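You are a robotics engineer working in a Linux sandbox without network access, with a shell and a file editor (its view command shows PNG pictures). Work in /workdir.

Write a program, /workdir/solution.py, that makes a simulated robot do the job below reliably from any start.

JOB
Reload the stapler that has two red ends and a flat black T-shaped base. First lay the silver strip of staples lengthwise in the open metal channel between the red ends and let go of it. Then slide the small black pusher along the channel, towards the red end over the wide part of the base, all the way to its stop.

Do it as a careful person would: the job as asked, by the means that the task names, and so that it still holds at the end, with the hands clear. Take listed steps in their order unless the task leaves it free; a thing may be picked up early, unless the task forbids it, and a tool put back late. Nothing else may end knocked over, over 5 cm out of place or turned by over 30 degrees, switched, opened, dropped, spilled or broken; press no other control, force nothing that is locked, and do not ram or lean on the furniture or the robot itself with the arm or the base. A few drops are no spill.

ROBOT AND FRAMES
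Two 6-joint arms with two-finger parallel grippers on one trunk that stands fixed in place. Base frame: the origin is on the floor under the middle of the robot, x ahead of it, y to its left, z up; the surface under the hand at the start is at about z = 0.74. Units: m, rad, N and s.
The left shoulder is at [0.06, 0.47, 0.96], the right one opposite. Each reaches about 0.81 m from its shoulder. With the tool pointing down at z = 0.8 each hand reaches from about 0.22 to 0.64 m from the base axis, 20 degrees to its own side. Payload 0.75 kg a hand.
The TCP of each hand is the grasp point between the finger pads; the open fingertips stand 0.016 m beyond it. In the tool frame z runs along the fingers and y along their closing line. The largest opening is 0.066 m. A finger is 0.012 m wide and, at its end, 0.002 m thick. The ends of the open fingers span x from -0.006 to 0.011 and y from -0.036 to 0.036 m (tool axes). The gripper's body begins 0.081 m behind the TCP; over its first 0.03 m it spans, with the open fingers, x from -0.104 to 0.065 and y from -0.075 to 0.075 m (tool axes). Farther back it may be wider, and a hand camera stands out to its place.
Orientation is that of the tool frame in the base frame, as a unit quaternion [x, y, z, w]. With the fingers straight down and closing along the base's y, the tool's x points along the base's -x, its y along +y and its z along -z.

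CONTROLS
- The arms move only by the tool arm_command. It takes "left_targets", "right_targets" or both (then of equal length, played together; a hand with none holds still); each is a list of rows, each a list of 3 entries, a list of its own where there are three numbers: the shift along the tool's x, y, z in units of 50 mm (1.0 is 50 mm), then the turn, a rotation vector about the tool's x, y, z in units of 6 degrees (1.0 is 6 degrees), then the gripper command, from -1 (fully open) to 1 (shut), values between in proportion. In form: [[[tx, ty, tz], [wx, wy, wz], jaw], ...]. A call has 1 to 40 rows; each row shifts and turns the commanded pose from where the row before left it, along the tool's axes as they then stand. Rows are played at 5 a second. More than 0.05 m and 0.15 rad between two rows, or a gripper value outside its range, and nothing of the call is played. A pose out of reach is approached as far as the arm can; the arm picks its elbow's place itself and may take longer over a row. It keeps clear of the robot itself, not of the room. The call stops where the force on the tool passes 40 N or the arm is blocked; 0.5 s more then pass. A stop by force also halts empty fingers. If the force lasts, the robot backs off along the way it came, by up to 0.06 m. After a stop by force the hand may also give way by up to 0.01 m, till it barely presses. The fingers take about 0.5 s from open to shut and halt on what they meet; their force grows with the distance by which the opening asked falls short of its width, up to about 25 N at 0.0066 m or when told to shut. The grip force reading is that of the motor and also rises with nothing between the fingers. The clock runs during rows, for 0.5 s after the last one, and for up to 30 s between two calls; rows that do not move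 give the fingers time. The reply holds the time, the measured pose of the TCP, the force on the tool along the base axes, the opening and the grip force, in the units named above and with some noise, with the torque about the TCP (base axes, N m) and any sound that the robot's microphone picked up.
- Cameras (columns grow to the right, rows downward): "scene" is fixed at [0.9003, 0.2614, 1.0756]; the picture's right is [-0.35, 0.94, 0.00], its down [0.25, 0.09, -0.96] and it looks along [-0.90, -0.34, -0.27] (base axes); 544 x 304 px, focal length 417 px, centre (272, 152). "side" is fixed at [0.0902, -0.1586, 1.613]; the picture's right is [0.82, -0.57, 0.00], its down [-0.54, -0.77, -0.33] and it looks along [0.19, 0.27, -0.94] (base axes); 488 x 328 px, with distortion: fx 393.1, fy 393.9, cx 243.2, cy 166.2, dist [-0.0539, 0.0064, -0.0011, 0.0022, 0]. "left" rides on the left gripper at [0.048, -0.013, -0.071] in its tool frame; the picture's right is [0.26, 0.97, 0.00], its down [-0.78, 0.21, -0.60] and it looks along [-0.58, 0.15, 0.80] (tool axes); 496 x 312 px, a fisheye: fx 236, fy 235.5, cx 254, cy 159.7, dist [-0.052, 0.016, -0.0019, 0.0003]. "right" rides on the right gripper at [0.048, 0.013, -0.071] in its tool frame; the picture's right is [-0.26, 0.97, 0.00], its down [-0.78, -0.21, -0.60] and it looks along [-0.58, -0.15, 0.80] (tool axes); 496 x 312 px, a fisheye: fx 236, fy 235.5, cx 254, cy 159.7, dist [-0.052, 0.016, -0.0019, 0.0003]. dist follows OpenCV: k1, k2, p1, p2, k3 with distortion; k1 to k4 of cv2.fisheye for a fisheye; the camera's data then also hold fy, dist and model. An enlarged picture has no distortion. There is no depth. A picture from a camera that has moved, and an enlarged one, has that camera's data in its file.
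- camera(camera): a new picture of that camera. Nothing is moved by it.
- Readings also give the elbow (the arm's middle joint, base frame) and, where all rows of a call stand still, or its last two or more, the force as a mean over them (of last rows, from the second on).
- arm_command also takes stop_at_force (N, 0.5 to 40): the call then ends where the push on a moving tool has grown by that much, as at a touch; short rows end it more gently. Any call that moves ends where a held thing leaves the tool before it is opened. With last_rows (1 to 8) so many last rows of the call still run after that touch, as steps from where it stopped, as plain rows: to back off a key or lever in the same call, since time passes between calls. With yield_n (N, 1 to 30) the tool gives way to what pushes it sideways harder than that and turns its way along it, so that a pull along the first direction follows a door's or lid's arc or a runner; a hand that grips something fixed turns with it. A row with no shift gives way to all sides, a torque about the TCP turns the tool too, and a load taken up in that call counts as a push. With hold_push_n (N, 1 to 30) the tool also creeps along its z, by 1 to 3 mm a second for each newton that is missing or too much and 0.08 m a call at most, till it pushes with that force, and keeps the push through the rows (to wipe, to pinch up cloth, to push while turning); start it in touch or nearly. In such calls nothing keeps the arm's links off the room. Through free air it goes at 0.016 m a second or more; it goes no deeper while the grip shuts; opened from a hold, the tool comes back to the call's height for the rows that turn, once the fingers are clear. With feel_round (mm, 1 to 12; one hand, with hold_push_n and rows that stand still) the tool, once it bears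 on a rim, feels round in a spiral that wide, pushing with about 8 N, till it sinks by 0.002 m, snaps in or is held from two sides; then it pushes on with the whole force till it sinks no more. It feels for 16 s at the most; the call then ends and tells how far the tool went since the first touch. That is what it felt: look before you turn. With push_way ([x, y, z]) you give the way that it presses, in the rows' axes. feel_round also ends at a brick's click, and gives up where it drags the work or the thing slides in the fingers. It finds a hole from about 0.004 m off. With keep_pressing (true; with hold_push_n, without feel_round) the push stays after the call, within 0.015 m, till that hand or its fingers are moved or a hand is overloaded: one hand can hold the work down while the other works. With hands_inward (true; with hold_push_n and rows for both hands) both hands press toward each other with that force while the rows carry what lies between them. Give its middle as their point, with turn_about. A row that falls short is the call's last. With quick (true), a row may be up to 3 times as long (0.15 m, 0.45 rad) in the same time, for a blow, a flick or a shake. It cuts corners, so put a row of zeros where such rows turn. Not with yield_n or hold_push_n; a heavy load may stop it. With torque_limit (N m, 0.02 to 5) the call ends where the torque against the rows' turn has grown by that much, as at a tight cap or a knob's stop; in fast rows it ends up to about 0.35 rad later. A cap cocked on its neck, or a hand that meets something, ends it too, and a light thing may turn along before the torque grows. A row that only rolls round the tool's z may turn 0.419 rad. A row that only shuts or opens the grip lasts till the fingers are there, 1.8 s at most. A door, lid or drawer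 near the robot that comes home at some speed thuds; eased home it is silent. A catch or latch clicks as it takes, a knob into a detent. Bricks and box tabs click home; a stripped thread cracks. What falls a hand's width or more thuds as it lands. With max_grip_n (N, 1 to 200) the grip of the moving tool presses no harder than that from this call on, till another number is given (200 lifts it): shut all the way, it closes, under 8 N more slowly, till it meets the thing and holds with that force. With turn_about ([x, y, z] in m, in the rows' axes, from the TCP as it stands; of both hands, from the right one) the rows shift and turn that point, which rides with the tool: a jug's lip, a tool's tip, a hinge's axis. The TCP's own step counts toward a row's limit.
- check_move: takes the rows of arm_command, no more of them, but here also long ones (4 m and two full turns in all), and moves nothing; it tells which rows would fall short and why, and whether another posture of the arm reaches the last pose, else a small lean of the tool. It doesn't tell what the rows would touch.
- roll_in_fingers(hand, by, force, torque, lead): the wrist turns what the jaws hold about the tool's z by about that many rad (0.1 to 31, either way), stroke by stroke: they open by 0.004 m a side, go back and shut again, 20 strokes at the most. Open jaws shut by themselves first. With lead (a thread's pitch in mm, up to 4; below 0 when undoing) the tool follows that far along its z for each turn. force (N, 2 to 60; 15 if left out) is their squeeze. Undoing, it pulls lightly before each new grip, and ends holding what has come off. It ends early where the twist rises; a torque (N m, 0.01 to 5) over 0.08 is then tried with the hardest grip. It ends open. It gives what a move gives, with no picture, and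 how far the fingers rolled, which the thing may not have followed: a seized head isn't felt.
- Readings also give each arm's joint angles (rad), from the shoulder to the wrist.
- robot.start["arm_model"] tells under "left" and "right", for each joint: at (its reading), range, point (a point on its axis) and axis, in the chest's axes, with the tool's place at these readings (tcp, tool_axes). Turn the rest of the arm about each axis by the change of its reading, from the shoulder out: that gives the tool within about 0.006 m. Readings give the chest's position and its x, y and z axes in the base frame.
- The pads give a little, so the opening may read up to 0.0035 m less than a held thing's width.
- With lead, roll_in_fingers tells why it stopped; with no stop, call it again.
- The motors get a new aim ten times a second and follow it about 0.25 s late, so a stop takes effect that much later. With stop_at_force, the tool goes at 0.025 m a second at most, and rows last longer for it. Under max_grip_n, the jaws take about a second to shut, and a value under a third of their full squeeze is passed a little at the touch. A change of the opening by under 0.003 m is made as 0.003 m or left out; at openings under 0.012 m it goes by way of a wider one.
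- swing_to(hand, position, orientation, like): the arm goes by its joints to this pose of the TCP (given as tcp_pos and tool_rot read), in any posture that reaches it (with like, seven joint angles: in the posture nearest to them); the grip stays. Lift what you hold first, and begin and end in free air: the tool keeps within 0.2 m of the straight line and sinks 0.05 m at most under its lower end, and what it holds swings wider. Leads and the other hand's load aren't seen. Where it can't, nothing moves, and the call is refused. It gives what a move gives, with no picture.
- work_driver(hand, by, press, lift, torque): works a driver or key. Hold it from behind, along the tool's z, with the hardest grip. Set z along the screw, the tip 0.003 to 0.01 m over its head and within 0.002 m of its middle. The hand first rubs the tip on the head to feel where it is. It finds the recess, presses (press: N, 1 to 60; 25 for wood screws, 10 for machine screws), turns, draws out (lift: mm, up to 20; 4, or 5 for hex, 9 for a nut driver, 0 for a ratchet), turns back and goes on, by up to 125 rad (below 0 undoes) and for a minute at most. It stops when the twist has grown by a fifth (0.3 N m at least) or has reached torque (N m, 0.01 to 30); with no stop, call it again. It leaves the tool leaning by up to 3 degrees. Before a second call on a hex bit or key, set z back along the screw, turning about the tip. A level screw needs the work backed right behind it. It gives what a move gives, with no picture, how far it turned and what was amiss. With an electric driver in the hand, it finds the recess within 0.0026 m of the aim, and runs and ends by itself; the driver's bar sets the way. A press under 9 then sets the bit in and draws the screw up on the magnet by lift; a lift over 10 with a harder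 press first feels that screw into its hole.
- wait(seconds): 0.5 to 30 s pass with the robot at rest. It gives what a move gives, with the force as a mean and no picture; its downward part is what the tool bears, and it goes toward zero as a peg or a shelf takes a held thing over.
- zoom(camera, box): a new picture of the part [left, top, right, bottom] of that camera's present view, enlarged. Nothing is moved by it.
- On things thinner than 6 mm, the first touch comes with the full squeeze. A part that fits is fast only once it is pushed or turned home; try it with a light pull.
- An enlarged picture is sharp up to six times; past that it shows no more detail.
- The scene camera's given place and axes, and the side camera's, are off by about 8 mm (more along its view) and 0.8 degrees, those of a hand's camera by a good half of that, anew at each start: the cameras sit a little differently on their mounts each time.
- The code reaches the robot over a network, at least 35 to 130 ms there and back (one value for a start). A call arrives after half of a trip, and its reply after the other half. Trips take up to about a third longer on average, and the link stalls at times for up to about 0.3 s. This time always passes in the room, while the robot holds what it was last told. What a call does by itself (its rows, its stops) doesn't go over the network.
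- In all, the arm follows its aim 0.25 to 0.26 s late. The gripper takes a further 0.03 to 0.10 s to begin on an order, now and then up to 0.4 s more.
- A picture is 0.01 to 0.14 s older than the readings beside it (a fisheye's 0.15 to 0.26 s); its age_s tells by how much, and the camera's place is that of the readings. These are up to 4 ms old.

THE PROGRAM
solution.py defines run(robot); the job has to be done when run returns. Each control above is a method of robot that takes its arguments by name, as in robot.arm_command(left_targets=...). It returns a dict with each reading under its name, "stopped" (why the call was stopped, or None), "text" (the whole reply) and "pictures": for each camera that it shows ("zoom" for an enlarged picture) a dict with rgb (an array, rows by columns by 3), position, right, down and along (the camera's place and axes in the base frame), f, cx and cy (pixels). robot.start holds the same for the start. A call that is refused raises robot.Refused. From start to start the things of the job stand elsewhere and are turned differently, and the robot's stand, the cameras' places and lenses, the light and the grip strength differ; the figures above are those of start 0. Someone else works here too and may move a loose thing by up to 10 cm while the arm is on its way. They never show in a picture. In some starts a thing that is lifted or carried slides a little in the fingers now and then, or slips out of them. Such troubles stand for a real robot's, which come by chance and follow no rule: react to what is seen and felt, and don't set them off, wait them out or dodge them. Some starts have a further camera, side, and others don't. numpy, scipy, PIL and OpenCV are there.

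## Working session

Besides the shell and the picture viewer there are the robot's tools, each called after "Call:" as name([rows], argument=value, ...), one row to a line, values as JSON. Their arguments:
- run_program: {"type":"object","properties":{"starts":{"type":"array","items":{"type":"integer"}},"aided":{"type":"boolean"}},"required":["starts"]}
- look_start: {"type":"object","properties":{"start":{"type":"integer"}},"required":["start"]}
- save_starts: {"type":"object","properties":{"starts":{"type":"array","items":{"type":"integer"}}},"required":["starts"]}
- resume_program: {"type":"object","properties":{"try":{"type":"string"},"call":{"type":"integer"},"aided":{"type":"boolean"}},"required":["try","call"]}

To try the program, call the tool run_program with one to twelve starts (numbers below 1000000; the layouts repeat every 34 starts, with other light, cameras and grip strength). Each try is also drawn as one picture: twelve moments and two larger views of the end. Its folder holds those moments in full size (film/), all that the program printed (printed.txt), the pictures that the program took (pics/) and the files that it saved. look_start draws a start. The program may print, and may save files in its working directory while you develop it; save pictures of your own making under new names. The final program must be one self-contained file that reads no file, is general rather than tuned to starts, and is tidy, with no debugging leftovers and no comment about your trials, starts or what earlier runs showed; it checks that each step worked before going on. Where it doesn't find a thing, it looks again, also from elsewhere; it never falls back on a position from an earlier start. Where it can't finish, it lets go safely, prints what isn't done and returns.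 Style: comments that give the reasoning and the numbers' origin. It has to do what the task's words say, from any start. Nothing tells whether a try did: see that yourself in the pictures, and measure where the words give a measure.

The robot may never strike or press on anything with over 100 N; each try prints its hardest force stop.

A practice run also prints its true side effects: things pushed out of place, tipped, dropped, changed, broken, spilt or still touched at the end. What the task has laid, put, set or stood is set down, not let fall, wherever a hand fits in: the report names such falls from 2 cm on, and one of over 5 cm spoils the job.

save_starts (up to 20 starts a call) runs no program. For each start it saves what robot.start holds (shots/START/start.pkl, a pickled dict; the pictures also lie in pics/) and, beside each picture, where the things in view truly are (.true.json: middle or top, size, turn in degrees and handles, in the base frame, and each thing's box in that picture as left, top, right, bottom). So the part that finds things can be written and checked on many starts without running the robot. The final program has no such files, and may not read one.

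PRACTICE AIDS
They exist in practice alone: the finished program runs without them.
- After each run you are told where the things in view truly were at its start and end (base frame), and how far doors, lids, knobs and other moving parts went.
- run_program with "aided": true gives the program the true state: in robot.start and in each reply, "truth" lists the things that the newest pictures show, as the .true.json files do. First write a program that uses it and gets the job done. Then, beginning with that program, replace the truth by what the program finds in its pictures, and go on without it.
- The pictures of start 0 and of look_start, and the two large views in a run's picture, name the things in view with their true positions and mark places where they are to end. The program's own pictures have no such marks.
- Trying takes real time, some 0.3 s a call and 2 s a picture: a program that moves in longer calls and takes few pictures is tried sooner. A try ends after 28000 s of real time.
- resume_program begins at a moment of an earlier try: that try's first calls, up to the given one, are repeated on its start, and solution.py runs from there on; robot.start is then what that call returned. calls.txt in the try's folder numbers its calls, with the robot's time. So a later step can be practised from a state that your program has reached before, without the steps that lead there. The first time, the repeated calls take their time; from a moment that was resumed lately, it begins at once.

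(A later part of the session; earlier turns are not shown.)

Call:
run_program(starts=[0,1,2,3,5,6,7,8,10,12], aided=true)

```text
start 0: the program ran to its end; ended at 122 s after 67 calls; force stops 0; side effects: none; picture: runs/016_start0/film.png
truly, at the start (base frame, m): staple strip middle [0.303, 0.213, 0.744], turned -53.0 degrees; booklet stapler staple channel top [0.34, -0.08, 0.776], turned 180.0 degrees; booklet stapler staple pusher middle [0.34, -0.15, 0.793], slid to 0.0 (shut 0.0, open 0.046); booklet stapler arm middle [0.34, -0.01, 0.785], turned to -0.0 degrees (shut 0.0, open 5.0); booklet stapler middle [0.34, -0.05, 0.765], turned 180.0 degrees; rubber stamp middle [0.5, -0.27, 0.753], turned -90.0 degrees; rubber stamp middle [0.44, -0.34, 0.753], turned -84.0 degrees; ink cube middle [0.54, 0.12, 0.755], turned -100.0 degrees; gift tag middle [0.633, -0.19, 0.741], turned -85.0 degrees; gift tag middle [0.633, -0.1, 0.741], turned -94.0 degrees; card blank middle [0.46, 0.26, 0.741], turned -91.0 degrees; open ink pad middle [0.62, -0.32, 0.747], turned -90.0 degrees; envelope middle [0.46, -0.49, 0.741], turned -88.0 degrees; stamp platform lid middle [0.702, 0.09, 0.762], turned to -0.8 degrees (shut 0.0, open 168.0); card scrap middle [0.64, -0.45, 0.741], turned -105.0 degrees; eyelet press lever middle [0.821, -0.12, 0.941], turned to -0.0 degrees (shut 0.0, open 46.0)
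truly, at the end (base frame, m): staple strip middle [0.34, -0.047, 0.78], turned 0.0 degrees; booklet stapler staple channel top [0.34, -0.079, 0.776], turned 180.0 degrees; booklet stapler staple pusher middle [0.34, -0.103, 0.793], slid to 0.046 (shut 0.0, open 0.046); card blank middle [0.46, 0.42, 0.741], turned -88.0 degrees; rubber stamp middle [0.44, -0.34, 0.753], turned -84.0 degrees; envelope middle [0.46, -0.49, 0.741], turned -88.0 degrees; card scrap middle [0.47, 0.59, 0.741], turned -80.0 degrees; card blank middle [0.46, 0.26, 0.741], turned -91.0 degrees; rubber stamp middle [0.5, -0.27, 0.753], turned -90.0 degrees; card scrap middle [0.46, 0.67, 0.742], turned -65.0 degrees; powdered card middle [0.47, -0.67, 0.741], turned -92.0 degrees; card scrap middle [0.47, 0.68, 0.741], turned -110.0 degrees; die press die lid middle [0.6, 0.626, 0.8], turned to -0.7 degrees (shut 0.0, open 115.0); die press cutting plate middle [0.6, 0.63, 0.791], slid to 0.0 (shut 0.0, open 0.28); card scrap middle [0.64, -0.45, 0.741], turned -105.0 degrees; open ink pad middle [0.62, -0.32, 0.747], turned -90.0 degrees
truly, parts that move: booklet stapler staple pusher slides from 0 (shut) to 46 (open) mm: 0 at the start, 0 to 46 on the way, 46 at the end; booklet stapler arm turns from 0 (shut) to 5 (open) degrees: -0 at the start, -0 to -0 on the way, -0 at the end; stamp platform lid turns from 0 (shut) to 168 (open) degrees: -0.8 at the start, -0.8 to -0.8 on the way, -0.8 at the end; eyelet press lever turns from 0 (shut) to 46 (open) degrees: -0 at the start, -0 to -0 on the way, -0 at the end; die press die lid turns from 0 (shut) to 115 (open) degrees: -0.7 at the start, -0.7 to -0.7 on the way, -0.7 at the end; die press cutting plate slides from 0 (shut) to 280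 (open) mm: 0 at the start, 0 to 0 on the way, 0 at the end
Setback: the strip is not where it was
DROP -20 0 80 0
Setback: dropped
Done: the strip lies in the channel and the pusher is at its stop.

start 1: the program ran to its end; ended at 118 s after 66 calls; force stops 0; side effects: none; picture: runs/016_start1/film.png
truly, at the start (base frame, m): staple strip middle [0.269, 0.252, 0.744], turned -58.0 degrees; booklet stapler staple channel top [0.34, -0.13, 0.776], turned -180.0 degrees; booklet stapler staple pusher middle [0.34, -0.2, 0.793], slid to 0.0 (shut 0.0, open 0.046); card blank middle [0.46, 0.21, 0.741], turned -91.0 degrees; ink cube middle [0.54, 0.07, 0.755], turned -100.0 degrees; booklet stapler arm middle [0.34, -0.06, 0.785], turned to -0.0 degrees (shut 0.0, open 5.0); booklet stapler middle [0.34, -0.1, 0.765], turned -180.0 degrees; rubber stamp middle [0.44, -0.39, 0.753], turned -84.0 degrees; rubber stamp middle [0.5, -0.32, 0.753], turned -90.0 degrees; card blank middle [0.46, 0.37, 0.741], turned -88.0 degrees; card blank middle [0.62, 0.25, 0.741], turned -91.0 degrees; stamp platform lid middle [0.702, 0.04, 0.762], turned to -0.8 degrees (shut 0.0, open 168.0); open ink pad middle [0.62, -0.37, 0.747], turned -90.0 degrees; stamp platform middle [0.71, 0.04, 0.753], turned -90.0 degrees; envelope middle [0.46, -0.54, 0.741], turned -88.0 degrees; gift tag middle [0.633, -0.24, 0.741], turned -85.0 degrees
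truly, at the end (base frame, m): staple strip middle [0.339, -0.098, 0.78], turned 180.0 degrees; booklet stapler staple channel top [0.34, -0.13, 0.776], turned 180.0 degrees; booklet stapler staple pusher middle [0.34, -0.154, 0.793], slid to 0.0457 (shut 0.0, open 0.046); rubber stamp middle [0.44, -0.39, 0.753], turned -84.0 degrees; card blank middle [0.46, 0.37, 0.741], turned -88.0 degrees; envelope middle [0.46, -0.54, 0.741], turned -88.0 degrees; card scrap middle [0.47, 0.54, 0.741], turned -80.0 degrees; rubber stamp middle [0.5, -0.32, 0.753], turned -90.0 degrees; card scrap middle [0.46, 0.62, 0.742], turned -65.0 degrees; card scrap middle [0.47, 0.63, 0.741], turned -110.0 degrees; die press die lid middle [0.6, 0.576, 0.8], turned to -0.7 degrees (shut 0.0, open 115.0); die press cutting plate middle [0.6, 0.58, 0.791], slid to 0.0 (shut 0.0, open 0.28); card blank middle [0.46, 0.21, 0.741], turned -91.0 degrees; open ink pad middle [0.62, -0.37, 0.747], turned -90.0 degrees; powdered card middle [0.47, -0.72, 0.741], turned -92.0 degrees; card scrap middle [0.64, -0.5, 0.741], turned -105.0 degrees
truly, parts that move: booklet stapler staple pusher slides from 0 (shut) to 46 (open) mm: 0 at the start, 0 to 45.7 on the way, 45.7 at the end; booklet stapler arm turns from 0 (shut) to 5 (open) degrees: -0 at the start, -0 to -0 on the way, -0 at the end; stamp platform lid turns from 0 (shut) to 168 (open) degrees: -0.8 at the start, -0.8 to -0.8 on the way, -0.8 at the end; die press die lid turns from 0 (shut) to 115 (open) degrees: -0.7 at the start, -0.7 to -0.7 on the way, -0.7 at the end; die press cutting plate slides from 0 (shut) to 280 (open) mm: 0 at the start, 0 to 0 on the way, 0 at the end
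Setback: the strip is not where it was
DROP -20 7 70 0
Setback: dropped
Done: the strip lies in the channel and the pusher is at its stop.

start 2: the program ran to its end; ended at 153 s after 90 calls; force stops 0; side effects: none; picture: runs/016_start2/film.png
truly, at the start (base frame, m): staple strip middle [0.398, 0.315, 0.744], turned 175.0 degrees; booklet stapler staple channel top [0.39, -0.08, 0.776], turned 180.0 degrees; booklet stapler staple pusher middle [0.39, -0.15, 0.793], slid to 0.0 (shut 0.0, open 0.046); booklet stapler arm middle [0.39, -0.01, 0.785], turned to -0.0 degrees (shut 0.0, open 5.0); booklet stapler middle [0.39, -0.05, 0.765], turned 180.0 degrees; rubber stamp middle [0.55, -0.27, 0.753], turned -90.0 degrees; rubber stamp middle [0.49, -0.34, 0.753], turned -84.0 degrees; card blank middle [0.51, 0.26, 0.741], turned -91.0 degrees; ink cube middle [0.59, 0.12, 0.755], turned -100.0 degrees; gift tag middle [0.683, -0.1, 0.741], turned -94.0 degrees; gift tag middle [0.683, -0.19, 0.741], turned -85.0 degrees
truly, at the end (base frame, m): staple strip middle [0.389, -0.048, 0.78], turned 180.0 degrees; booklet stapler staple channel top [0.39, -0.08, 0.776], turned 180.0 degrees; booklet stapler staple pusher middle [0.39, -0.104, 0.793], slid to 0.046 (shut 0.0, open 0.046); rubber stamp middle [0.49, -0.34, 0.753], turned -84.0 degrees; envelope middle [0.51, -0.49, 0.741], turned -88.0 degrees; card blank middle [0.51, 0.42, 0.741], turned -88.0 degrees; card scrap middle [0.52, 0.59, 0.741], turned -80.0 degrees; card blank middle [0.51, 0.26, 0.741], turned -91.0 degrees; rubber stamp middle [0.55, -0.27, 0.753], turned -90.0 degrees; card scrap middle [0.51, 0.67, 0.742], turned -65.0 degrees; powdered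 card middle [0.52, -0.67, 0.741], turned -92.0 degrees; card scrap middle [0.52, 0.68, 0.741], turned -110.0 degrees; die press die lid middle [0.65, 0.626, 0.8], turned to -0.7 degrees (shut 0.0, open 115.0); die press cutting plate middle [0.65, 0.63, 0.791], slid to 0.0 (shut 0.0, open 0.28); card scrap middle [0.69, -0.45, 0.741], turned -105.0 degrees; open ink pad middle [0.67, -0.32, 0.747], turned -90.0 degrees
truly, parts that move: booklet stapler staple pusher slides from 0 (shut) to 46 (open) mm: 0 at the start, 0 to 46 on the way, 46 at the end; booklet stapler arm turns from 0 (shut) to 5 (open) degrees: -0 at the start, -0 to 0.3 on the way, -0 at the end; die press die lid turns from 0 (shut) to 115 (open) degrees: -0.7 at the start, -0.7 to -0.7 on the way, -0.7 at the end; die press cutting plate slides from 0 (shut) to 280 (open) mm: 0 at the start, 0 to 0 on the way, 0 at the end; stamp platform lid turns from 0 (shut) to 168 (open) degrees: -0.8 at the start, -0.8 to -0.8 on the way, -0.8 at the end
DROP -20 0 55 12
Setback: dropped
Done: the strip lies in the channel and the pusher is at its stop.

start 3: the program ran to its end; ended at 149 s after 94 calls; force stops 0; side effects: none; picture: runs/016_start3/film.png
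truly, at the start (base frame, m): staple strip middle [0.358, 0.228, 0.744], turned -141.0 degrees; booklet stapler staple channel top [0.39, -0.08, 0.776], turned 180.0 degrees; booklet stapler staple pusher middle [0.39, -0.15, 0.793], slid to 0.0 (shut 0.0, open 0.046); booklet stapler arm middle [0.39, -0.01, 0.785], turned to -0.0 degrees (shut 0.0, open 5.0); booklet stapler middle [0.39, -0.05, 0.765], turned 180.0 degrees; rubber stamp middle [0.49, -0.34, 0.753], turned -84.0 degrees; rubber stamp middle [0.55, -0.27, 0.753], turned -90.0 degrees; gift tag middle [0.683, -0.19, 0.741], turned -85.0 degrees; gift tag middle [0.683, -0.1, 0.741], turned -94.0 degrees; open ink pad middle [0.67, -0.32, 0.747], turned -90.0 degrees; envelope middle [0.51, -0.49, 0.741], turned -88.0 degrees; ink cube middle [0.59, 0.12, 0.755], turned -100.0 degrees; card blank middle [0.51, 0.26, 0.741], turned -91.0 degrees
truly, at the end (base frame, m): staple strip middle [0.387, -0.048, 0.78], turned 180.0 degrees; booklet stapler staple channel top [0.39, -0.08, 0.776], turned 180.0 degrees; booklet stapler staple pusher middle [0.39, -0.104, 0.793], slid to 0.046 (shut 0.0, open 0.046); rubber stamp middle [0.49, -0.34, 0.753], turned -84.0 degrees; card blank middle [0.51, 0.42, 0.741], turned -88.0 degrees; envelope middle [0.51, -0.49, 0.741], turned -88.0 degrees; card scrap middle [0.52, 0.59, 0.741], turned -80.0 degrees; card blank middle [0.51, 0.26, 0.741], turned -91.0 degrees; rubber stamp middle [0.55, -0.27, 0.753], turned -90.0 degrees; card scrap middle [0.51, 0.67, 0.742], turned -65.0 degrees; card scrap middle [0.52, 0.68, 0.741], turned -110.0 degrees; powdered card middle [0.52, -0.67, 0.741], turned -92.0 degrees; die press die lid middle [0.65, 0.626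, 0.8], turned to -0.7 degrees (shut 0.0, open 115.0); die press cutting plate middle [0.65, 0.63, 0.791], slid to 0.0 (shut 0.0, open 0.28); open ink pad middle [0.67, -0.32, 0.747], turned -90.0 degrees; card scrap middle [0.69, -0.45, 0.741], turned -105.0 degrees
truly, parts that move: booklet stapler staple pusher slides from 0 (shut) to 46 (open) mm: 0 at the start, 0 to 46 on the way, 46 at the end; booklet stapler arm turns from 0 (shut) to 5 (open) degrees: -0 at the start, -0 to -0 on the way, -0 at the end; die press die lid turns from 0 (shut) to 115 (open) degrees: -0.7 at the start, -0.7 to -0.7 on the way, -0.7 at the end; die press cutting plate slides from 0 (shut) to 280 (open) mm: 0 at the start, 0 to 0 on the way, 0 at the end; stamp platform lid turns from 0 (shut) to 168 (open) degrees: -0.8 at the start, -0.8 to -0.8 on the way, -0.8 at the end
DROP -20 13 80 0
Setback: dropped
Done: the strip lies in the channel and the pusher is at its stop.

start 5: the program ran to its end; ended at 190 s after 97 calls; force stops 0; side effects: none; picture: runs/016_start5/film.png
truly, at the start (base frame, m): staple strip middle [0.321, 0.395, 0.744], turned -173.0 degrees; booklet stapler staple channel top [0.34, -0.03, 0.776], turned 180.0 degrees; booklet stapler staple pusher middle [0.34, -0.1, 0.793], slid to 0.0 (shut 0.0, open 0.046); card blank middle [0.46, 0.31, 0.741], turned -91.0 degrees; card blank middle [0.46, 0.47, 0.741], turned -88.0 degrees; ink cube middle [0.54, 0.17, 0.755], turned -100.0 degrees; booklet stapler arm middle [0.34, 0.04, 0.785], turned to -0.0 degrees (shut 0.0, open 5.0); card blank middle [0.62, 0.35, 0.741], turned -91.0 degrees; booklet stapler middle [0.34, 0.0, 0.765], turned 180.0 degrees; die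 press crank middle [0.74, 0.526, 0.912], turned to 0.0 degrees (shut 0.0, open 360.0); stamp platform lid middle [0.702, 0.14, 0.762], turned to -0.8 degrees (shut 0.0, open 168.0); rubber stamp middle [0.5, -0.22, 0.753], turned -90.0 degrees; rubber stamp middle [0.44, -0.29, 0.753], turned -84.0 degrees; stamp platform middle [0.71, 0.14, 0.753], turned -90.0 degrees; heart punch lever middle [0.837, 0.348, 0.922], turned to -0.0 degrees (shut 0.0, open 46.0); card scrap middle [0.47, 0.64, 0.741], turned -80.0 degrees
truly, at the end (base frame, m): staple strip middle [0.34, 0.002, 0.78], turned 180.0 degrees; booklet stapler staple channel top [0.34, -0.03, 0.776], turned 180.0 degrees; booklet stapler staple pusher middle [0.34, -0.054, 0.793], slid to 0.046 (shut 0.0, open 0.046); envelope middle [0.46, -0.44, 0.741], turned -88.0 degrees; card blank middle [0.46, 0.47, 0.741], turned -88.0 degrees; rubber stamp middle [0.44, -0.29, 0.753], turned -84.0 degrees; card blank middle [0.46, 0.31, 0.741], turned -91.0 degrees; powdered card middle [0.47, -0.62, 0.741], turned -92.0 degrees; card scrap middle [0.47, 0.64, 0.741], turned -80.0 degrees; rubber stamp middle [0.5, -0.22, 0.753], turned -90.0 degrees; card scrap middle [0.46, 0.72, 0.742], turned -65.0 degrees; card blank middle [0.62, 0.35, 0.741], turned -91.0 degrees; card scrap middle [0.47, 0.73, 0.741], turned -110.0 degrees; card scrap middle [0.64, -0.4, 0.741], turned -105.0 degrees; die press die lid middle [0.6, 0.676, 0.8], turned to -0.7 degrees (shut 0.0, open 115.0); die press cutting plate middle [0.6, 0.68, 0.791], slid to 0.0 (shut 0.0, open 0.28)
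truly, parts that move: booklet stapler staple pusher slides from 0 (shut) to 46 (open) mm: 0 at the start, 0 to 46 on the way, 46 at the end; booklet stapler arm turns from 0 (shut) to 5 (open) degrees: -0 at the start, -0 to -0 on the way, -0 at the end; die press crank turns from 0 (shut) to 360 (open) degrees: 0 at the start, 0 to 0 on the way, 0 at the end; stamp platform lid turns from 0 (shut) to 168 (open) degrees: -0.8 at the start, -0.8 to -0.8 on the way, -0.8 at the end; heart punch lever turns from 0 (shut) to 46 (open) degrees: -0 at the start, -0 to -0 on the way, -0 at the end; die press die lid turns from 0 (shut) to 115 (open) degrees: -0.7 at the start, -0.7 to -0.7 on the way, -0.7 at the end; die press cutting plate slides from 0 (shut) to 280 (open) mm: 0 at the start, 0 to 0 on the way, 0 at the end
DROP 60 10 80 0
Setback: dropped
Done: the strip lies in the channel and the pusher is at its stop.

start 6: the program ran to its end; ended at 154 s after 89 calls; force stops 0; side effects: none; picture: runs/016_start6/film.png
truly, at the start (base frame, m): staple strip middle [0.289, 0.188, 0.744], turned -95.0 degrees; booklet stapler staple channel top [0.34, -0.03, 0.776], turned -180.0 degrees; booklet stapler staple pusher middle [0.34, -0.1, 0.793], slid to 0.0 (shut 0.0, open 0.046); booklet stapler arm middle [0.34, 0.04, 0.785], turned to -0.0 degrees (shut 0.0, open 5.0); booklet stapler middle [0.34, 0.0, 0.765], turned -180.0 degrees; rubber stamp middle [0.44, -0.29, 0.753], turned -84.0 degrees; rubber stamp middle [0.5, -0.22, 0.753], turned -90.0 degrees; ink cube middle [0.54, 0.17, 0.755], turned -100.0 degrees; card blank middle [0.46, 0.31, 0.741], turned -91.0 degrees
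truly, at the end (base frame, m): staple strip middle [0.34, 0.002, 0.78], turned 0.0 degrees; booklet stapler staple channel top [0.341, -0.03, 0.776], turned -180.0 degrees; booklet stapler staple pusher middle [0.341, -0.054, 0.793], slid to 0.046 (shut 0.0, open 0.046); envelope middle [0.46, -0.44, 0.741], turned -88.0 degrees; card blank middle [0.46, 0.47, 0.741], turned -88.0 degrees; rubber stamp middle [0.44, -0.29, 0.753], turned -84.0 degrees; card blank middle [0.46, 0.31, 0.741], turned -91.0 degrees; powdered card middle [0.47, -0.62, 0.741], turned -92.0 degrees; card scrap middle [0.47, 0.64, 0.741], turned -80.0 degrees; rubber stamp middle [0.5, -0.22, 0.753], turned -90.0 degrees; card scrap middle [0.46, 0.72, 0.742], turned -65.0 degrees; card blank middle [0.62, 0.35, 0.741], turned -91.0 degrees; card scrap middle [0.47, 0.73, 0.741], turned -110.0 degrees; card scrap middle [0.64, -0.4, 0.741], turned -105.0 degrees; die press die lid middle [0.6, 0.676, 0.8], turned to -0.7 degrees (shut 0.0, open 115.0); die press cutting plate middle [0.6, 0.68, 0.791], slid to 0.0 (shut 0.0, open 0.28)
truly, parts that move: booklet stapler staple pusher slides from 0 (shut) to 46 (open) mm: 0 at the start, 0 to 46 on the way, 46 at the end; booklet stapler arm turns from 0 (shut) to 5 (open) degrees: -0 at the start, -0 to -0 on the way, -0 at the end; die press die lid turns from 0 (shut) to 115 (open) degrees: -0.7 at the start, -0.7 to -0.7 on the way, -0.7 at the end; die press cutting plate slides from 0 (shut) to 280 (open) mm: 0 at the start, 0 to 0 on the way, 0 at the end; stamp platform lid turns from 0 (shut) to 168 (open) degrees: -0.8 at the start, -0.8 to -0.8 on the way, -0.8 at the end
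DROP 120 30 80 0
Setback: dropped
Done: the strip lies in the channel and the pusher is at its stop.

start 7: the program ran to its end; ended at 81 s after 82 calls; force stops 0; side effects: none; picture: runs/016_start7/film.png
truly, at the start (base frame, m): staple strip middle [0.316, 0.316, 0.744], turned -86.0 degrees; booklet stapler staple channel top [0.34, -0.08, 0.776], turned -180.0 degrees; booklet stapler staple pusher middle [0.34, -0.15, 0.793], slid to 0.0 (shut 0.0, open 0.046); booklet stapler arm middle [0.34, -0.01, 0.785], turned to -0.0 degrees (shut 0.0, open 5.0); booklet stapler middle [0.34, -0.05, 0.765], turned -180.0 degrees; card blank middle [0.46, 0.26, 0.741], turned -91.0 degrees; ink cube middle [0.54, 0.12, 0.755], turned -100.0 degrees; rubber stamp middle [0.5, -0.27, 0.753], turned -90.0 degrees; rubber stamp middle [0.44, -0.34, 0.753], turned -84.0 degrees; card blank middle [0.46, 0.42, 0.741], turned -88.0 degrees; gift tag middle [0.633, -0.19, 0.741], turned -85.0 degrees; gift tag middle [0.633, -0.1, 0.741], turned -94.0 degrees; card blank middle [0.62, 0.3, 0.741], turned -91.0 degrees; open ink pad middle [0.62, -0.32, 0.747], turned -90.0 degrees; stamp platform lid middle [0.702, 0.09, 0.762], turned to -0.8 degrees (shut 0.0, open 168.0)
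truly, at the end (base frame, m): staple strip middle [0.293, 0.121, 0.751], turned 64.0 degrees; booklet stapler staple channel top [0.34, -0.08, 0.776], turned 180.0 degrees; booklet stapler staple pusher middle [0.34, -0.15, 0.793], slid to 0.0 (shut 0.0, open 0.046); booklet stapler arm middle [0.34, -0.01, 0.785], turned to -0.0 degrees (shut 0.0, open 5.0); booklet stapler middle [0.34, -0.05, 0.765], turned 180.0 degrees; rubber stamp middle [0.44, -0.34, 0.753], turned -84.0 degrees; envelope middle [0.46, -0.49, 0.741], turned -88.0 degrees; card blank middle [0.46, 0.26, 0.741], turned -91.0 degrees; ink cube middle [0.54, 0.12, 0.755], turned -100.0 degrees; rubber stamp middle [0.5, -0.27, 0.753], turned -90.0 degrees; powdered card middle [0.47, -0.67, 0.741], turned -92.0 degrees; card blank middle [0.46, 0.42, 0.741], turned -88.0 degrees; card scrap middle [0.64, -0.45, 0.741], turned -105.0 degrees; open ink pad middle [0.62, -0.32, 0.747], turned -90.0 degrees; card blank middle [0.62, 0.3, 0.741], turned -91.0 degrees; stamp platform lid middle [0.702, 0.09, 0.762], turned to -0.8 degrees (shut 0.0, open 168.0)
truly, parts that move: booklet stapler staple pusher slides from 0 (shut) to 46 (open) mm: 0 at the start, 0 to 0 on the way, 0 at the end; booklet stapler arm turns from 0 (shut) to 5 (open) degrees: -0 at the start, -0 to -0 on the way, -0 at the end; stamp platform lid turns from 0 (shut) to 168 (open) degrees: -0.8 at the start, -0.8 to -0.8 on the way, -0.8 at the end; die press die lid turns from 0 (shut) to 115 (open) degrees: -0.7 at the start, -0.7 to -0.7 on the way, -0.7 at the end; die press cutting plate slides from 0 (shut) to 280 (open) mm: 0 at the start, 0 to 0 on the way, 0 at the end
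DROP 170 40 40 30
Setback: dropped
Setback: the left hand does not reach [0.26 0.05 0.9 ]
Setback: the left hand does not reach [0.28 0.07 0.9 ]
Setback: the left hand does not reach [0.28 0.07 0.9 ]
Setback: the left hand does not reach [0.35 0.03 0.9 ]
The hands are not clear: the left hand does not reach [0.33 0.45 0.96]
Not done: the strip is not in the channel, and the pusher is not at its stop.

start 8: the program ran to its end; ended at 121 s after 75 calls; force stops 0; side effects: none; picture: runs/016_start8/film.png
truly, at the start (base frame, m): staple strip middle [0.322, 0.113, 0.744], turned -118.0 degrees; booklet stapler staple channel top [0.34, -0.13, 0.776], turned -180.0 degrees; booklet stapler staple pusher middle [0.34, -0.2, 0.793], slid to 0.0 (shut 0.0, open 0.046); rubber stamp middle [0.44, -0.39, 0.753], turned -84.0 degrees; booklet stapler arm middle [0.34, -0.06, 0.785], turned to -0.0 degrees (shut 0.0, open 5.0); rubber stamp middle [0.5, -0.32, 0.753], turned -90.0 degrees; booklet stapler middle [0.34, -0.1, 0.765], turned -180.0 degrees; envelope middle [0.46, -0.54, 0.741], turned -88.0 degrees; card blank middle [0.46, 0.21, 0.741], turned -91.0 degrees; ink cube middle [0.54, 0.07, 0.755], turned -100.0 degrees; open ink pad middle [0.62, -0.37, 0.747], turned -90.0 degrees; card scrap middle [0.64, -0.5, 0.741], turned -105.0 degrees; gift tag middle [0.633, -0.24, 0.741], turned -85.0 degrees; card blank middle [0.46, 0.37, 0.741], turned -88.0 degrees; gift tag middle [0.633, -0.15, 0.741], turned -94.0 degrees; card blank middle [0.62, 0.25, 0.741], turned -91.0 degrees
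truly, at the end (base frame, m): staple strip middle [0.364, -0.12, 0.756], turned 0.0 degrees; booklet stapler staple channel top [0.34, -0.13, 0.776], turned 180.0 degrees; booklet stapler staple pusher middle [0.34, -0.2, 0.793], slid to 0.0 (shut 0.0, open 0.046); rubber stamp middle [0.44, -0.39, 0.753], turned -84.0 degrees; card blank middle [0.46, 0.37, 0.741], turned -88.0 degrees; envelope middle [0.46, -0.54, 0.741], turned -88.0 degrees; card scrap middle [0.47, 0.54, 0.741], turned -80.0 degrees; rubber stamp middle [0.5, -0.32, 0.753], turned -90.0 degrees; card scrap middle [0.46, 0.62, 0.742], turned -65.0 degrees; card scrap middle [0.47, 0.63, 0.741], turned -110.0 degrees; die press die lid middle [0.6, 0.576, 0.8], turned to -0.7 degrees (shut 0.0, open 115.0); die press cutting plate middle [0.6, 0.58, 0.791], slid to 0.0 (shut 0.0, open 0.28); card blank middle [0.46, 0.21, 0.741], turned -91.0 degrees; open ink pad middle [0.62, -0.37, 0.747], turned -90.0 degrees; powdered card middle [0.47, -0.72, 0.741], turned -92.0 degrees; card scrap middle [0.64, -0.5, 0.741], turned -105.0 degrees
truly, parts that move: booklet stapler staple pusher slides from 0 (shut) to 46 (open) mm: 0 at the start, 0 to 0 on the way, 0 at the end; booklet stapler arm turns from 0 (shut) to 5 (open) degrees: -0 at the start, -0 to -0 on the way, -0 at the end; die press die lid turns from 0 (shut) to 115 (open) degrees: -0.7 at the start, -0.7 to -0.7 on the way, -0.7 at the end; die press cutting plate slides from 0 (shut) to 280 (open) mm: 0 at the start, 0 to 0 on the way, 0 at the end; stamp platform lid turns from 0 (shut) to 168 (open) degrees: -0.8 at the start, -0.8 to -0.8 on the way, -0.8 at the end
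DROP -20 -30 80 0
Setback: dropped
Setback: the fingers missed the strip
Setback: neither hand can get at the strip and bring it to the stapler
Setback: neither hand can get at the strip and bring it to the stapler
Setback: neither hand can get at the strip and bring it to the stapler
Not done: the strip is not in the channel, and the pusher is not at its stop.

start 10: the program ran to its end; ended at 205 s after 132 calls; force stops 0; side effects: none; picture: runs/016_start10/film.png
truly, at the start (base frame, m): staple strip middle [0.28, 0.271, 0.744], turned -24.0 degrees; booklet stapler staple channel top [0.34, -0.08, 0.776], turned 180.0 degrees; booklet stapler staple pusher middle [0.34, -0.15, 0.793], slid to 0.0 (shut 0.0, open 0.046); card blank middle [0.46, 0.26, 0.741], turned -91.0 degrees; booklet stapler arm middle [0.34, -0.01, 0.785], turned to -0.0 degrees (shut 0.0, open 5.0); ink cube middle [0.54, 0.12, 0.755], turned -100.0 degrees; booklet stapler middle [0.34, -0.05, 0.765], turned 180.0 degrees; card blank middle [0.46, 0.42, 0.741], turned -88.0 degrees; card blank middle [0.62, 0.3, 0.741], turned -91.0 degrees; rubber stamp middle [0.5, -0.27, 0.753], turned -90.0 degrees; rubber stamp middle [0.44, -0.34, 0.753], turned -84.0 degrees; stamp platform lid middle [0.702, 0.09, 0.762], turned to -0.8 degrees (shut 0.0, open 168.0); stamp platform middle [0.71, 0.09, 0.753], turned -90.0 degrees; gift tag middle [0.633, -0.1, 0.741], turned -94.0 degrees; gift tag middle [0.633, -0.19, 0.741], turned -85.0 degrees
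truly, at the end (base frame, m): staple strip middle [0.34, -0.048, 0.78], turned 0.0 degrees; booklet stapler staple channel top [0.34, -0.08, 0.776], turned 180.0 degrees; booklet stapler staple pusher middle [0.34, -0.104, 0.793], slid to 0.046 (shut 0.0, open 0.046); envelope middle [0.46, -0.49, 0.741], turned -88.0 degrees; rubber stamp middle [0.44, -0.34, 0.753], turned -84.0 degrees; card blank middle [0.46, 0.42, 0.741], turned -88.0 degrees; card scrap middle [0.47, 0.59, 0.741], turned -80.0 degrees; card blank middle [0.46, 0.26, 0.741], turned -91.0 degrees; rubber stamp middle [0.5, -0.27, 0.753], turned -90.0 degrees; card scrap middle [0.46, 0.67, 0.742], turned -65.0 degrees; powdered card middle [0.47, -0.67, 0.741], turned -92.0 degrees; card scrap middle [0.47, 0.68, 0.741], turned -110.0 degrees; die press die lid middle [0.6, 0.626, 0.8], turned to -0.7 degrees (shut 0.0, open 115.0); die press cutting plate middle [0.6, 0.63, 0.791], slid to 0.0 (shut 0.0, open 0.28); card scrap middle [0.64, -0.45, 0.741], turned -105.0 degrees; open ink pad middle [0.62, -0.32, 0.747], turned -90.0 degrees
truly, parts that move: booklet stapler staple pusher slides from 0 (shut) to 46 (open) mm: 0 at the start, 0 to 46 on the way, 46 at the end; booklet stapler arm turns from 0 (shut) to 5 (open) degrees: -0 at the start, -0 to -0 on the way, -0 at the end; stamp platform lid turns from 0 (shut) to 168 (open) degrees: -0.8 at the start, -0.8 to -0.8 on the way, -0.8 at the end; die press die lid turns from 0 (shut) to 115 (open) degrees: -0.7 at the start, -0.7 to -0.7 on the way, -0.7 at the end; die press cutting plate slides from 0 (shut) to 280 (open) mm: 0 at the start, 0 to 0 on the way, 0 at the end; die press crank turns from 0 (shut) to 360 (open) degrees: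 0 at the start, 0 to 0 on the way, 0 at the end
Setback: the strip is not where it was
DROP 10 4 80 3
Setback: dropped
Done: the strip lies in the channel and the pusher is at its stop.

start 12: the program ran to its end; ended at 114 s after 56 calls; force stops 0; side effects: none; picture: runs/016_start12/film.png
truly, at the start (base frame, m): staple strip middle [0.282, 0.282, 0.744], turned 0.0 degrees; booklet stapler staple channel top [0.34, -0.08, 0.776], turned 180.0 degrees; booklet stapler staple pusher middle [0.34, -0.15, 0.793], slid to 0.0 (shut 0.0, open 0.046); booklet stapler arm middle [0.34, -0.01, 0.785], turned to -0.0 degrees (shut 0.0, open 5.0); booklet stapler middle [0.34, -0.05, 0.765], turned 180.0 degrees; ink cube middle [0.54, 0.12, 0.755], turned -100.0 degrees; card blank middle [0.46, 0.26, 0.741], turned -91.0 degrees; rubber stamp middle [0.5, -0.27, 0.753], turned -90.0 degrees; rubber stamp middle [0.44, -0.34, 0.753], turned -84.0 degrees; card blank middle [0.46, 0.42, 0.741], turned -88.0 degrees
truly, at the end (base frame, m): staple strip middle [0.343, -0.048, 0.782], turned -179.0 degrees; booklet stapler staple channel top [0.34, -0.08, 0.776], turned 180.0 degrees; booklet stapler staple pusher middle [0.34, -0.104, 0.793], slid to 0.046 (shut 0.0, open 0.046); rubber stamp middle [0.44, -0.34, 0.753], turned -84.0 degrees; envelope middle [0.46, -0.49, 0.741], turned -88.0 degrees; card blank middle [0.46, 0.42, 0.741], turned -88.0 degrees; card scrap middle [0.47, 0.59, 0.741], turned -80.0 degrees; card blank middle [0.46, 0.26, 0.741], turned -91.0 degrees; rubber stamp middle [0.5, -0.27, 0.753], turned -90.0 degrees; card scrap middle [0.46, 0.67, 0.742], turned -65.0 degrees; powdered card middle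 [0.47, -0.67, 0.741], turned -92.0 degrees; card scrap middle [0.47, 0.68, 0.741], turned -110.0 degrees; die press die lid middle [0.6, 0.626, 0.8], turned to -0.7 degrees (shut 0.0, open 115.0); die press cutting plate middle [0.6, 0.63, 0.791], slid to 0.0 (shut 0.0, open 0.28); card scrap middle [0.64, -0.45, 0.741], turned -105.0 degrees; open ink pad middle [0.62, -0.32, 0.747], turned -90.0 degrees
truly, parts that move: booklet stapler staple pusher slides from 0 (shut) to 46 (open) mm: 0 at the start, 0 to 46 on the way, 46 at the end; booklet stapler arm turns from 0 (shut) to 5 (open) degrees: -0 at the start, -0 to -0 on the way, -0 at the end; die press die lid turns from 0 (shut) to 115 (open) degrees: -0.7 at the start, -0.7 to -0.7 on the way, -0.7 at the end; die press cutting plate slides from 0 (shut) to 280 (open) mm: 0 at the start, 0 to 0 on the way, 0 at the end; die press crank turns from 0 (shut) to 360 (open) degrees: 0 at the start, 0 to 0 on the way, 0 at the end; stamp platform lid turns from 0 (shut) to 168 (open) degrees: -0.8 at the start, -0.8 to -0.8 on the way, -0.8 at the end
DROP -20 -9.5 52 0
Setback: dropped
Done: the strip lies in the channel and the pusher is at its stop.
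```

```bash
cd /workdir && cat build.sh && wc -l src/*.py && cat src/c_arm.py
```

```text
#!/bin/bash
cd /workdir
python3 - "$@" <<'PY'
import sys
s="\n\n\n".join(open(f"src/{n}.py").read().strip("\n") for n in("a_base","b_vision","c_arm","d_plan","e_job"))+"\n"
for f in sys.argv[1:]: s+=open(f"dev/{f}.py").read()
open("solution.py","w").write(s);compile(s,"solution.py","exec")
PY
  173 src/a_base.py
  436 src/b_vision.py
  245 src/c_arm.py
  155 src/d_plan.py
  412 src/e_job.py
 1421 total
# ------------------------------------------------------------------------------ the robot

# Strides, in m a row: 0.12 m/s in free air, and a third of that close to things.
BRISK, SLOW = 0.024, 0.008


class Setback(Exception):
    """A step did not go as planned; the job looks again and takes it up anew."""


class Camera:
    """A fixed camera, and what a hand's camera has in common with one."""

    def __init__(self, robot, name):
        self.robot, self.name = robot, name
        self.lens = robot.start["pictures"][name]

    @property
    def eye(self):
        return camera_pose(self.lens)

    def overview(self):
        return Picture(self.robot.camera(camera=self.name)["pictures"][self.name], self.eye)

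    def look_at(self, points):
        """An enlarged picture of these points, as far as they lie within 43 degrees of its axis."""
        lens, points = self.lens, apply(inv(self.eye), points)
        off_axis = np.minimum(np.arctan2(norm(points[:, :2], axis=1), points[:, 2]), 43 * DEG)
        radius = off_axis if lens.get("model") == "fisheye" else np.tan(off_axis)
        pixels = unit(points[:, :2]) * radius[:, None] * lens["f"] + (lens["cx"], lens["cy"])
        size = np.array(np.shape(lens["rgb"])[1::-1])
        low = np.clip(pixels.min(0), 0, size - 60)
        box = np.r_[low, np.clip(pixels.max(0), low + 60, size)].astype(int).tolist()
        return Picture(self.robot.zoom(camera=self.name, box=box)["pictures"]["zoom"], self.eye)

    def locate(self, seen, expected):
        """The pose of a thing that is `seen` in the camera's frame."""
        pose = levelled(self.eye @ seen)
        pose[2, 3] = expected[2, 3]
        return pose


class Arm(Camera):
    """One arm with its gripper and camera.

    `read` is the tool's pose by the motors and `aim` the pose last commanded.  `pose` is the
    reading turned by `skew`, the error in its orientation as far as the camera has shown it.
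    `mount` is the camera's pose in the tool frame, and `held` that of the strip in the fingers.
    """

    def __init__(self, robot, side):
        super().__init__(robot, side)
        start = robot.start
        model = start["arm_model"][side]
        chest = frame(squared(np.transpose(start["chest axes"])), start["chest position"])
        self.used = np.any(model["axis"], axis=1)          # one of the seven entries is a blank
        self.axes = unit(np.array(model["axis"])[self.used]) @ chest[:3, :3].T
        self.pivots = apply(chest, np.array(model["point"])[self.used])
        self.limits = np.array(model["range"])[self.used].T
        self.limits[0, 4] = 0.1                            # a straight wrist would have to flip
        self.first_joints = np.array(model["at"])[self.used]
        self.first_pose = chest @ frame(squared(np.transpose(model["tool_axes"])), model["tcp"])
        self.note(start)
        self.aim, self.jaw, self.skew, self.held = self.read, -1.0, np.eye(3), None
        self.mount = inv(self.read) @ camera_pose(self.lens)
        # Friction halts each joint short of its aim, by 1 cm at the tool for the shoulder.  These
        # are typical lags for falling and for rising angles; each free move corrects them.
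        self.lags = np.outer((-1, 1), (2.5, 15, 9, 3, 3, 2)) * 1e-3

    def note(self, reply):
        self.read = frame(Rotation.from_quat(reply[self.name + "_tool_rot"]).as_matrix(),
                          reply[self.name + "_tcp_pos"])
        # The angles are rounded to half a millimetre at the tool; the pose gives them finer.
        self.joints = self.solve(self.read, np.array(reply[self.name + "_joint angles"])[self.used])
        self.opening = reply[self.name + "_grip_width"]

    def corrected(self, read):
        return frame(self.skew @ read[:3, :3], read[:3, 3])

    def as_read(self, pose):
        return frame(self.skew.T @ pose[:3, :3], pose[:3, 3])

    @property
    def pose(self):
        return self.corrected(self.read)

    @property
    def gripping(self):
        """Shut on something as wide as the strip, less the 3.5 mm that the pads may give."""
        return self.jaw == 1 and STRIP_HEIGHT - 4 * MM < self.opening < STRIP_WIDTH + 3 * MM

    # ---- looking

    @property
    def eye(self):
        return self.pose @ self.mount

    def overview(self):
        return self.look_at(apply(self.eye, [(-1, 0, 1), (1, 0, 1), (0, -1, 1), (0, 0.4, 1)]))

    def look_at(self, points, mask_fingers=True):
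        picture = super().look_at(points)
        if mask_fingers:
            picture.hide([finger.moved(inv(self.mount)) for finger in fingers(self.opening, 0.085)], 1.2 * MM)
        return picture

    def locate(self, seen, expected):
        """The pose of a thing that is `seen` in the camera's frame.

        Things lie level and keep their heading, so what seems otherwise is put down to the
        hand's skew, unless it is more than twice the 6 degrees that the readings may be off.
        """
        skew = levelled(expected)[:3, :3] @ (self.read @ self.mount @ seen)[:3, :3].T
        if norm(rotvec(skew)) < 13 * DEG:
            self.skew = skew
        return self.eye @ seen

    # ---- kinematics

    def forward(self, joints):
        """The tool's pose and its Jacobian."""
        link, axes, pivots = np.eye(4), [], []
        for axis, pivot, angle in zip(self.axes, self.pivots, joints - self.first_joints):
            axes.append(link[:3, :3] @ axis)
            pivots.append(apply(link, pivot))
            spin = rotation(axis * angle)
            link = link @ frame(spin, pivot - spin @ pivot)
        tool = link @ self.first_pose
        return tool, np.c_[np.cross(axes, tool[:3, 3] - np.array(pivots)), axes].T

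    def solve(self, goal, joints):
        """The joint angles near `joints` that bring the reading to `goal`, or closest to it."""
        for _ in range(25):
            tool, jacobian = self.forward(joints)
            # The roll is kept apart so that the last joint takes all of it, however large.
            local = tool[:3, :3].T @ goal[:3, :3]
            roll = np.arctan2(local[1, 0] - local[0, 1], local[0, 0] + local[1, 1])
            miss = np.r_[goal[:3, 3] - tool[:3, 3], np.cross(tool[:3, 2], goal[:3, 2])]
            if norm(miss) + abs(roll) < 2e-5:
                break
            step = np.linalg.solve(jacobian.T @ jacobian + 1e-5 * np.eye(6), jacobian.T @ miss)
            joints = joints + step / max(1, abs(step).max() / 0.3)
            joints[5] += roll * (jacobian[3:, 5] @ tool[:3, 2])
        return joints

    def slack(self, goal, joints):
        """How far (rad) these angles keep from their limits; below 0 if they miss `goal`."""
        if norm(difference(self.forward(joints)[0], goal)) > MM:
            return -1.0
        return min((joints - self.limits[0]).min(), (self.limits[1] - joints).min())

    def ease(self, pose):
        """The joints' slack at a pose, reached by any roll of the wrist."""
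        goal = self.as_read(pose)
        joints = self.solve(goal, self.joints)
        joints[5] = (joints[5] + np.pi) % (2 * np.pi) - np.pi
        return self.slack(goal, joints)

    def route(self, goal, stride):
        """Joint angles, row by row, for a straight way to `goal` that starts and ends gently."""
        goal = self.as_read(goal)
        axes, way = self.read[:3, :3], goal[:3, 3] - self.read[:3, 3]
        tilt = np.cross(axes[:, 2], goal[:3, 2])
        tilt = unit(tilt) * np.arctan2(norm(tilt), axes[:, 2] @ goal[:3, 2])
        short = heading((rotation(tilt) @ axes).T @ goal[:3, :3])
        for roll in (short, short - np.sign(short) * 2 * np.pi):       # the long way, if the wrist must
            count = int(np.ceil(np.pi / 2 * max(norm(way) / stride, np.hypot(roll, norm(tilt)) / 0.1)))
            route = [self.joints]
            for part in np.sin(np.linspace(0, np.pi / 2, count + 2)[1:]) ** 2:
                pose = frame(rotation(tilt * part) @ axes, self.read[:3, 3] + way * part) @ turn(z=roll * part)
                route.append(self.solve(pose, route[-1]))
                if self.slack(pose, route[-1]) < 0.02:
                    break
            else:
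                return route
        raise Setback(f"the {self.name} hand does not reach {goal[:3, 3].round(3)}")

    # ---- moving

    def play(self, aims):
        """Command these poses, one a row."""
        for first in range(0, len(aims), 40):
            rows, aim = [], self.aim
            for pose in aims[first:first + 40]:
                step, aim = inv(aim) @ pose, pose
                rows.append([(step[:3, 3] / 0.05).tolist(), (rotvec(step[:3, :3]) / (6 * DEG)).tolist(),
                             self.jaw])
            reply = self.robot.arm_command(**{self.name + "_targets": rows})
            self.note(reply)
            trouble = reply["stopped"] or "; ".join(key for key in reply if "out of reach" in key)
            self.aim = self.read if trouble else aim
            if trouble:
                raise Setback(f"the {self.name} arm stopped: {trouble}")

    def move(self, pose, stride=BRISK, press=0.0):
        """Go straight to a pose, by at most `stride` a row, leading each joint by its lag.

        With `press`, the whole way is commanded that much lower, to bear on something.
        """
        route = self.route(pose, stride)
        lead = self.solve(self.aim, self.joints) - self.joints
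        sense, farthest, aims = np.zeros(6), self.joints, []
        for joints in route[1:]:
            moving = abs(joints - farthest) > 0.001        # less is below the motors' resolution
            sense = np.where(moving, np.sign(joints - farthest), sense)
            farthest = np.where(moving | ((joints - farthest) * sense > 0), joints, farthest)
            lead = np.select([sense < 0, sense > 0], list(self.lags), lead)
            if not aims:
                aims.append(self.joints + 0.7 * lead)      # take up the play, so that all start together
            aims.append(farthest + lead)
        self.play([shift(z=-press) @ self.forward(joints)[0] for joints in aims])
        if not press:
            for lags, moved in zip(self.lags, (sense < 0, sense > 0)):
                lags[moved] += 0.7 * (np.clip(aims[-1] - self.joints, -0.035, 0.035) - lags)[moved]

    def miss(self, goal, within):
        """How far the held strip's ends, or else the fingertips, are from their places at `goal`.

        It is given in units of `within`: the mm allowed along the hand's x, across it and in height.
        """
        points = TIP_ENDS if self.held is None else apply(self.held, STRIP_ENDS)
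        error = (apply(self.pose, points) - apply(goal, points)) @ levelled(goal)[:3, :3]
        return (abs(error) / MM / within).max()

    def settle(self, goal, within):
        """Move slowly, and again if friction left the readings short of the goal."""
        for _ in range(5):
            self.move(goal, SLOW)
            if self.miss(goal, within) < 0.8:
                break

    def steer(self, goal, look, within):
        """Move and `look` in turn, until a picture shows the hand at `goal()`."""
        for _ in range(6):
            self.settle(goal(), within)
            look(self)
            if self.miss(goal(), within) < 1:
                return
        raise Setback(f"the {self.name} hand does not settle where it should")

    def open_to(self, opening):
        self.jaw = float(np.clip(1 - 2 * opening / FULL_OPENING, -1, 1))
        self.play([self.aim] * 3)
```

```bash
cd /workdir && cat runs/016_start7/out.txt | cut -c1-220 | tail -80
```

```text
#46 t=None left move [ -52.1  -72.9   10.4  -19.6   11.9 -118.8] miss [ 52.1  72.9 -10.4] w 0.0658 F None
PRINT Setback: the left hand does not reach [0.26 0.05 0.9 ]
>> recover
>> let_go left
>> let_go right
#48 fit28 fit_stapler [  3.8 -13.7   9.3   0.3  -0.3  -1.4] 
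   find_stapler [345.2 -50.4 740.    0.    0.   90.1] cpu 0.6
>> find_strip
#50 fit29 fit_strip None 
#50 fit30 fit_strip None 
#51 fit31 fit_strip None 
#51 fit32 fit_strip None 
#52 fit33 fit_strip None 
#52 fit34 fit_strip None 
#53 fit35 fit_strip None 
#53 fit36 fit_strip None 
#55 fit37 fit_strip None 
#55 fit38 fit_strip None 
#56 fit39 fit_strip None 
#56 fit40 fit_strip None 
#57 fit41 fit_strip None 
#57 fit42 fit_strip None 
#58 fit43 fit_strip None 
#58 fit44 fit_strip None 
#58 t=None left move [ -32.1  -52.9   10.4  -19.6   11.9 -118.8] miss [ 32.1  52.9 -10.4] w 0.0658 F None
PRINT Setback: the left hand does not reach [0.28 0.07 0.9 ]
>> recover
>> let_go left
>> let_go right
#60 fit45 fit_stapler [  3.8 -13.7   9.2   0.3  -0.3  -1.4] 
   find_stapler [345.1 -50.4 740.    0.    0.   90.1] cpu 0.7
>> find_strip
#62 fit46 fit_strip None 
#62 fit47 fit_strip None 
#63 fit48 fit_strip None 
#63 fit49 fit_strip None 
#64 fit50 fit_strip None 
#64 fit51 fit_strip None 
#65 fit52 fit_strip None 
#65 fit53 fit_strip None 
#67 fit54 fit_strip None 
#67 fit55 fit_strip None 
#68 fit56 fit_strip None 
#68 fit57 fit_strip None 
#69 fit58 fit_strip None 
#69 fit59 fit_strip None 
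#70 fit60 fit_strip None 
#70 fit61 fit_strip None 
#70 t=None left move [ -32.1  -52.9   10.4  -19.6   11.9 -118.8] miss [ 32.1  52.9 -10.4] w 0.0658 F None
PRINT Setback: the left hand does not reach [0.28 0.07 0.9 ]
>> recover
>> let_go left
>> let_go right
#72 fit62 fit_stapler [  3.8 -13.6   9.3   0.3  -0.3  -1.4] 
   find_stapler [345.2 -50.4 740.    0.    0.   90.1] cpu 0.6
>> find_strip
#74 fit63 fit_strip None 
#74 fit64 fit_strip None 
#75 fit65 fit_strip None 
#75 fit66 fit_strip None 
#76 fit67 fit_strip None 
#76 fit68 fit_strip None 
#77 fit69 fit_strip None 
#77 fit70 fit_strip None 
#79 fit71 fit_strip None 
#79 fit72 fit_strip None 
#80 fit73 fit_strip None 
#80 fit74 fit_strip None 
#81 fit75 fit_strip None 
#81 fit76 fit_strip None 
#82 fit77 fit_strip None 
#82 fit78 fit_strip None 
#82 t=None left move [  37.9  -92.9   10.4   -1.3    1.3 -120. ] miss [-37.9  92.9 -10.4] w 0.0658 F None
PRINT Setback: the left hand does not reach [0.35 0.03 0.9 ]
>> recover
>> let_go left
>> let_go right
#82 t=None left move [  28.3  326.7   60.7   14.3   -9.8 -121.8] miss [ -28.3 -326.7  -60.7] w 0.0658 F None
PRINT The hands are not clear: the left hand does not reach [0.33 0.45 0.96]
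PRINT Not done: the strip is not in the channel, and the pusher is not at its stop.
```

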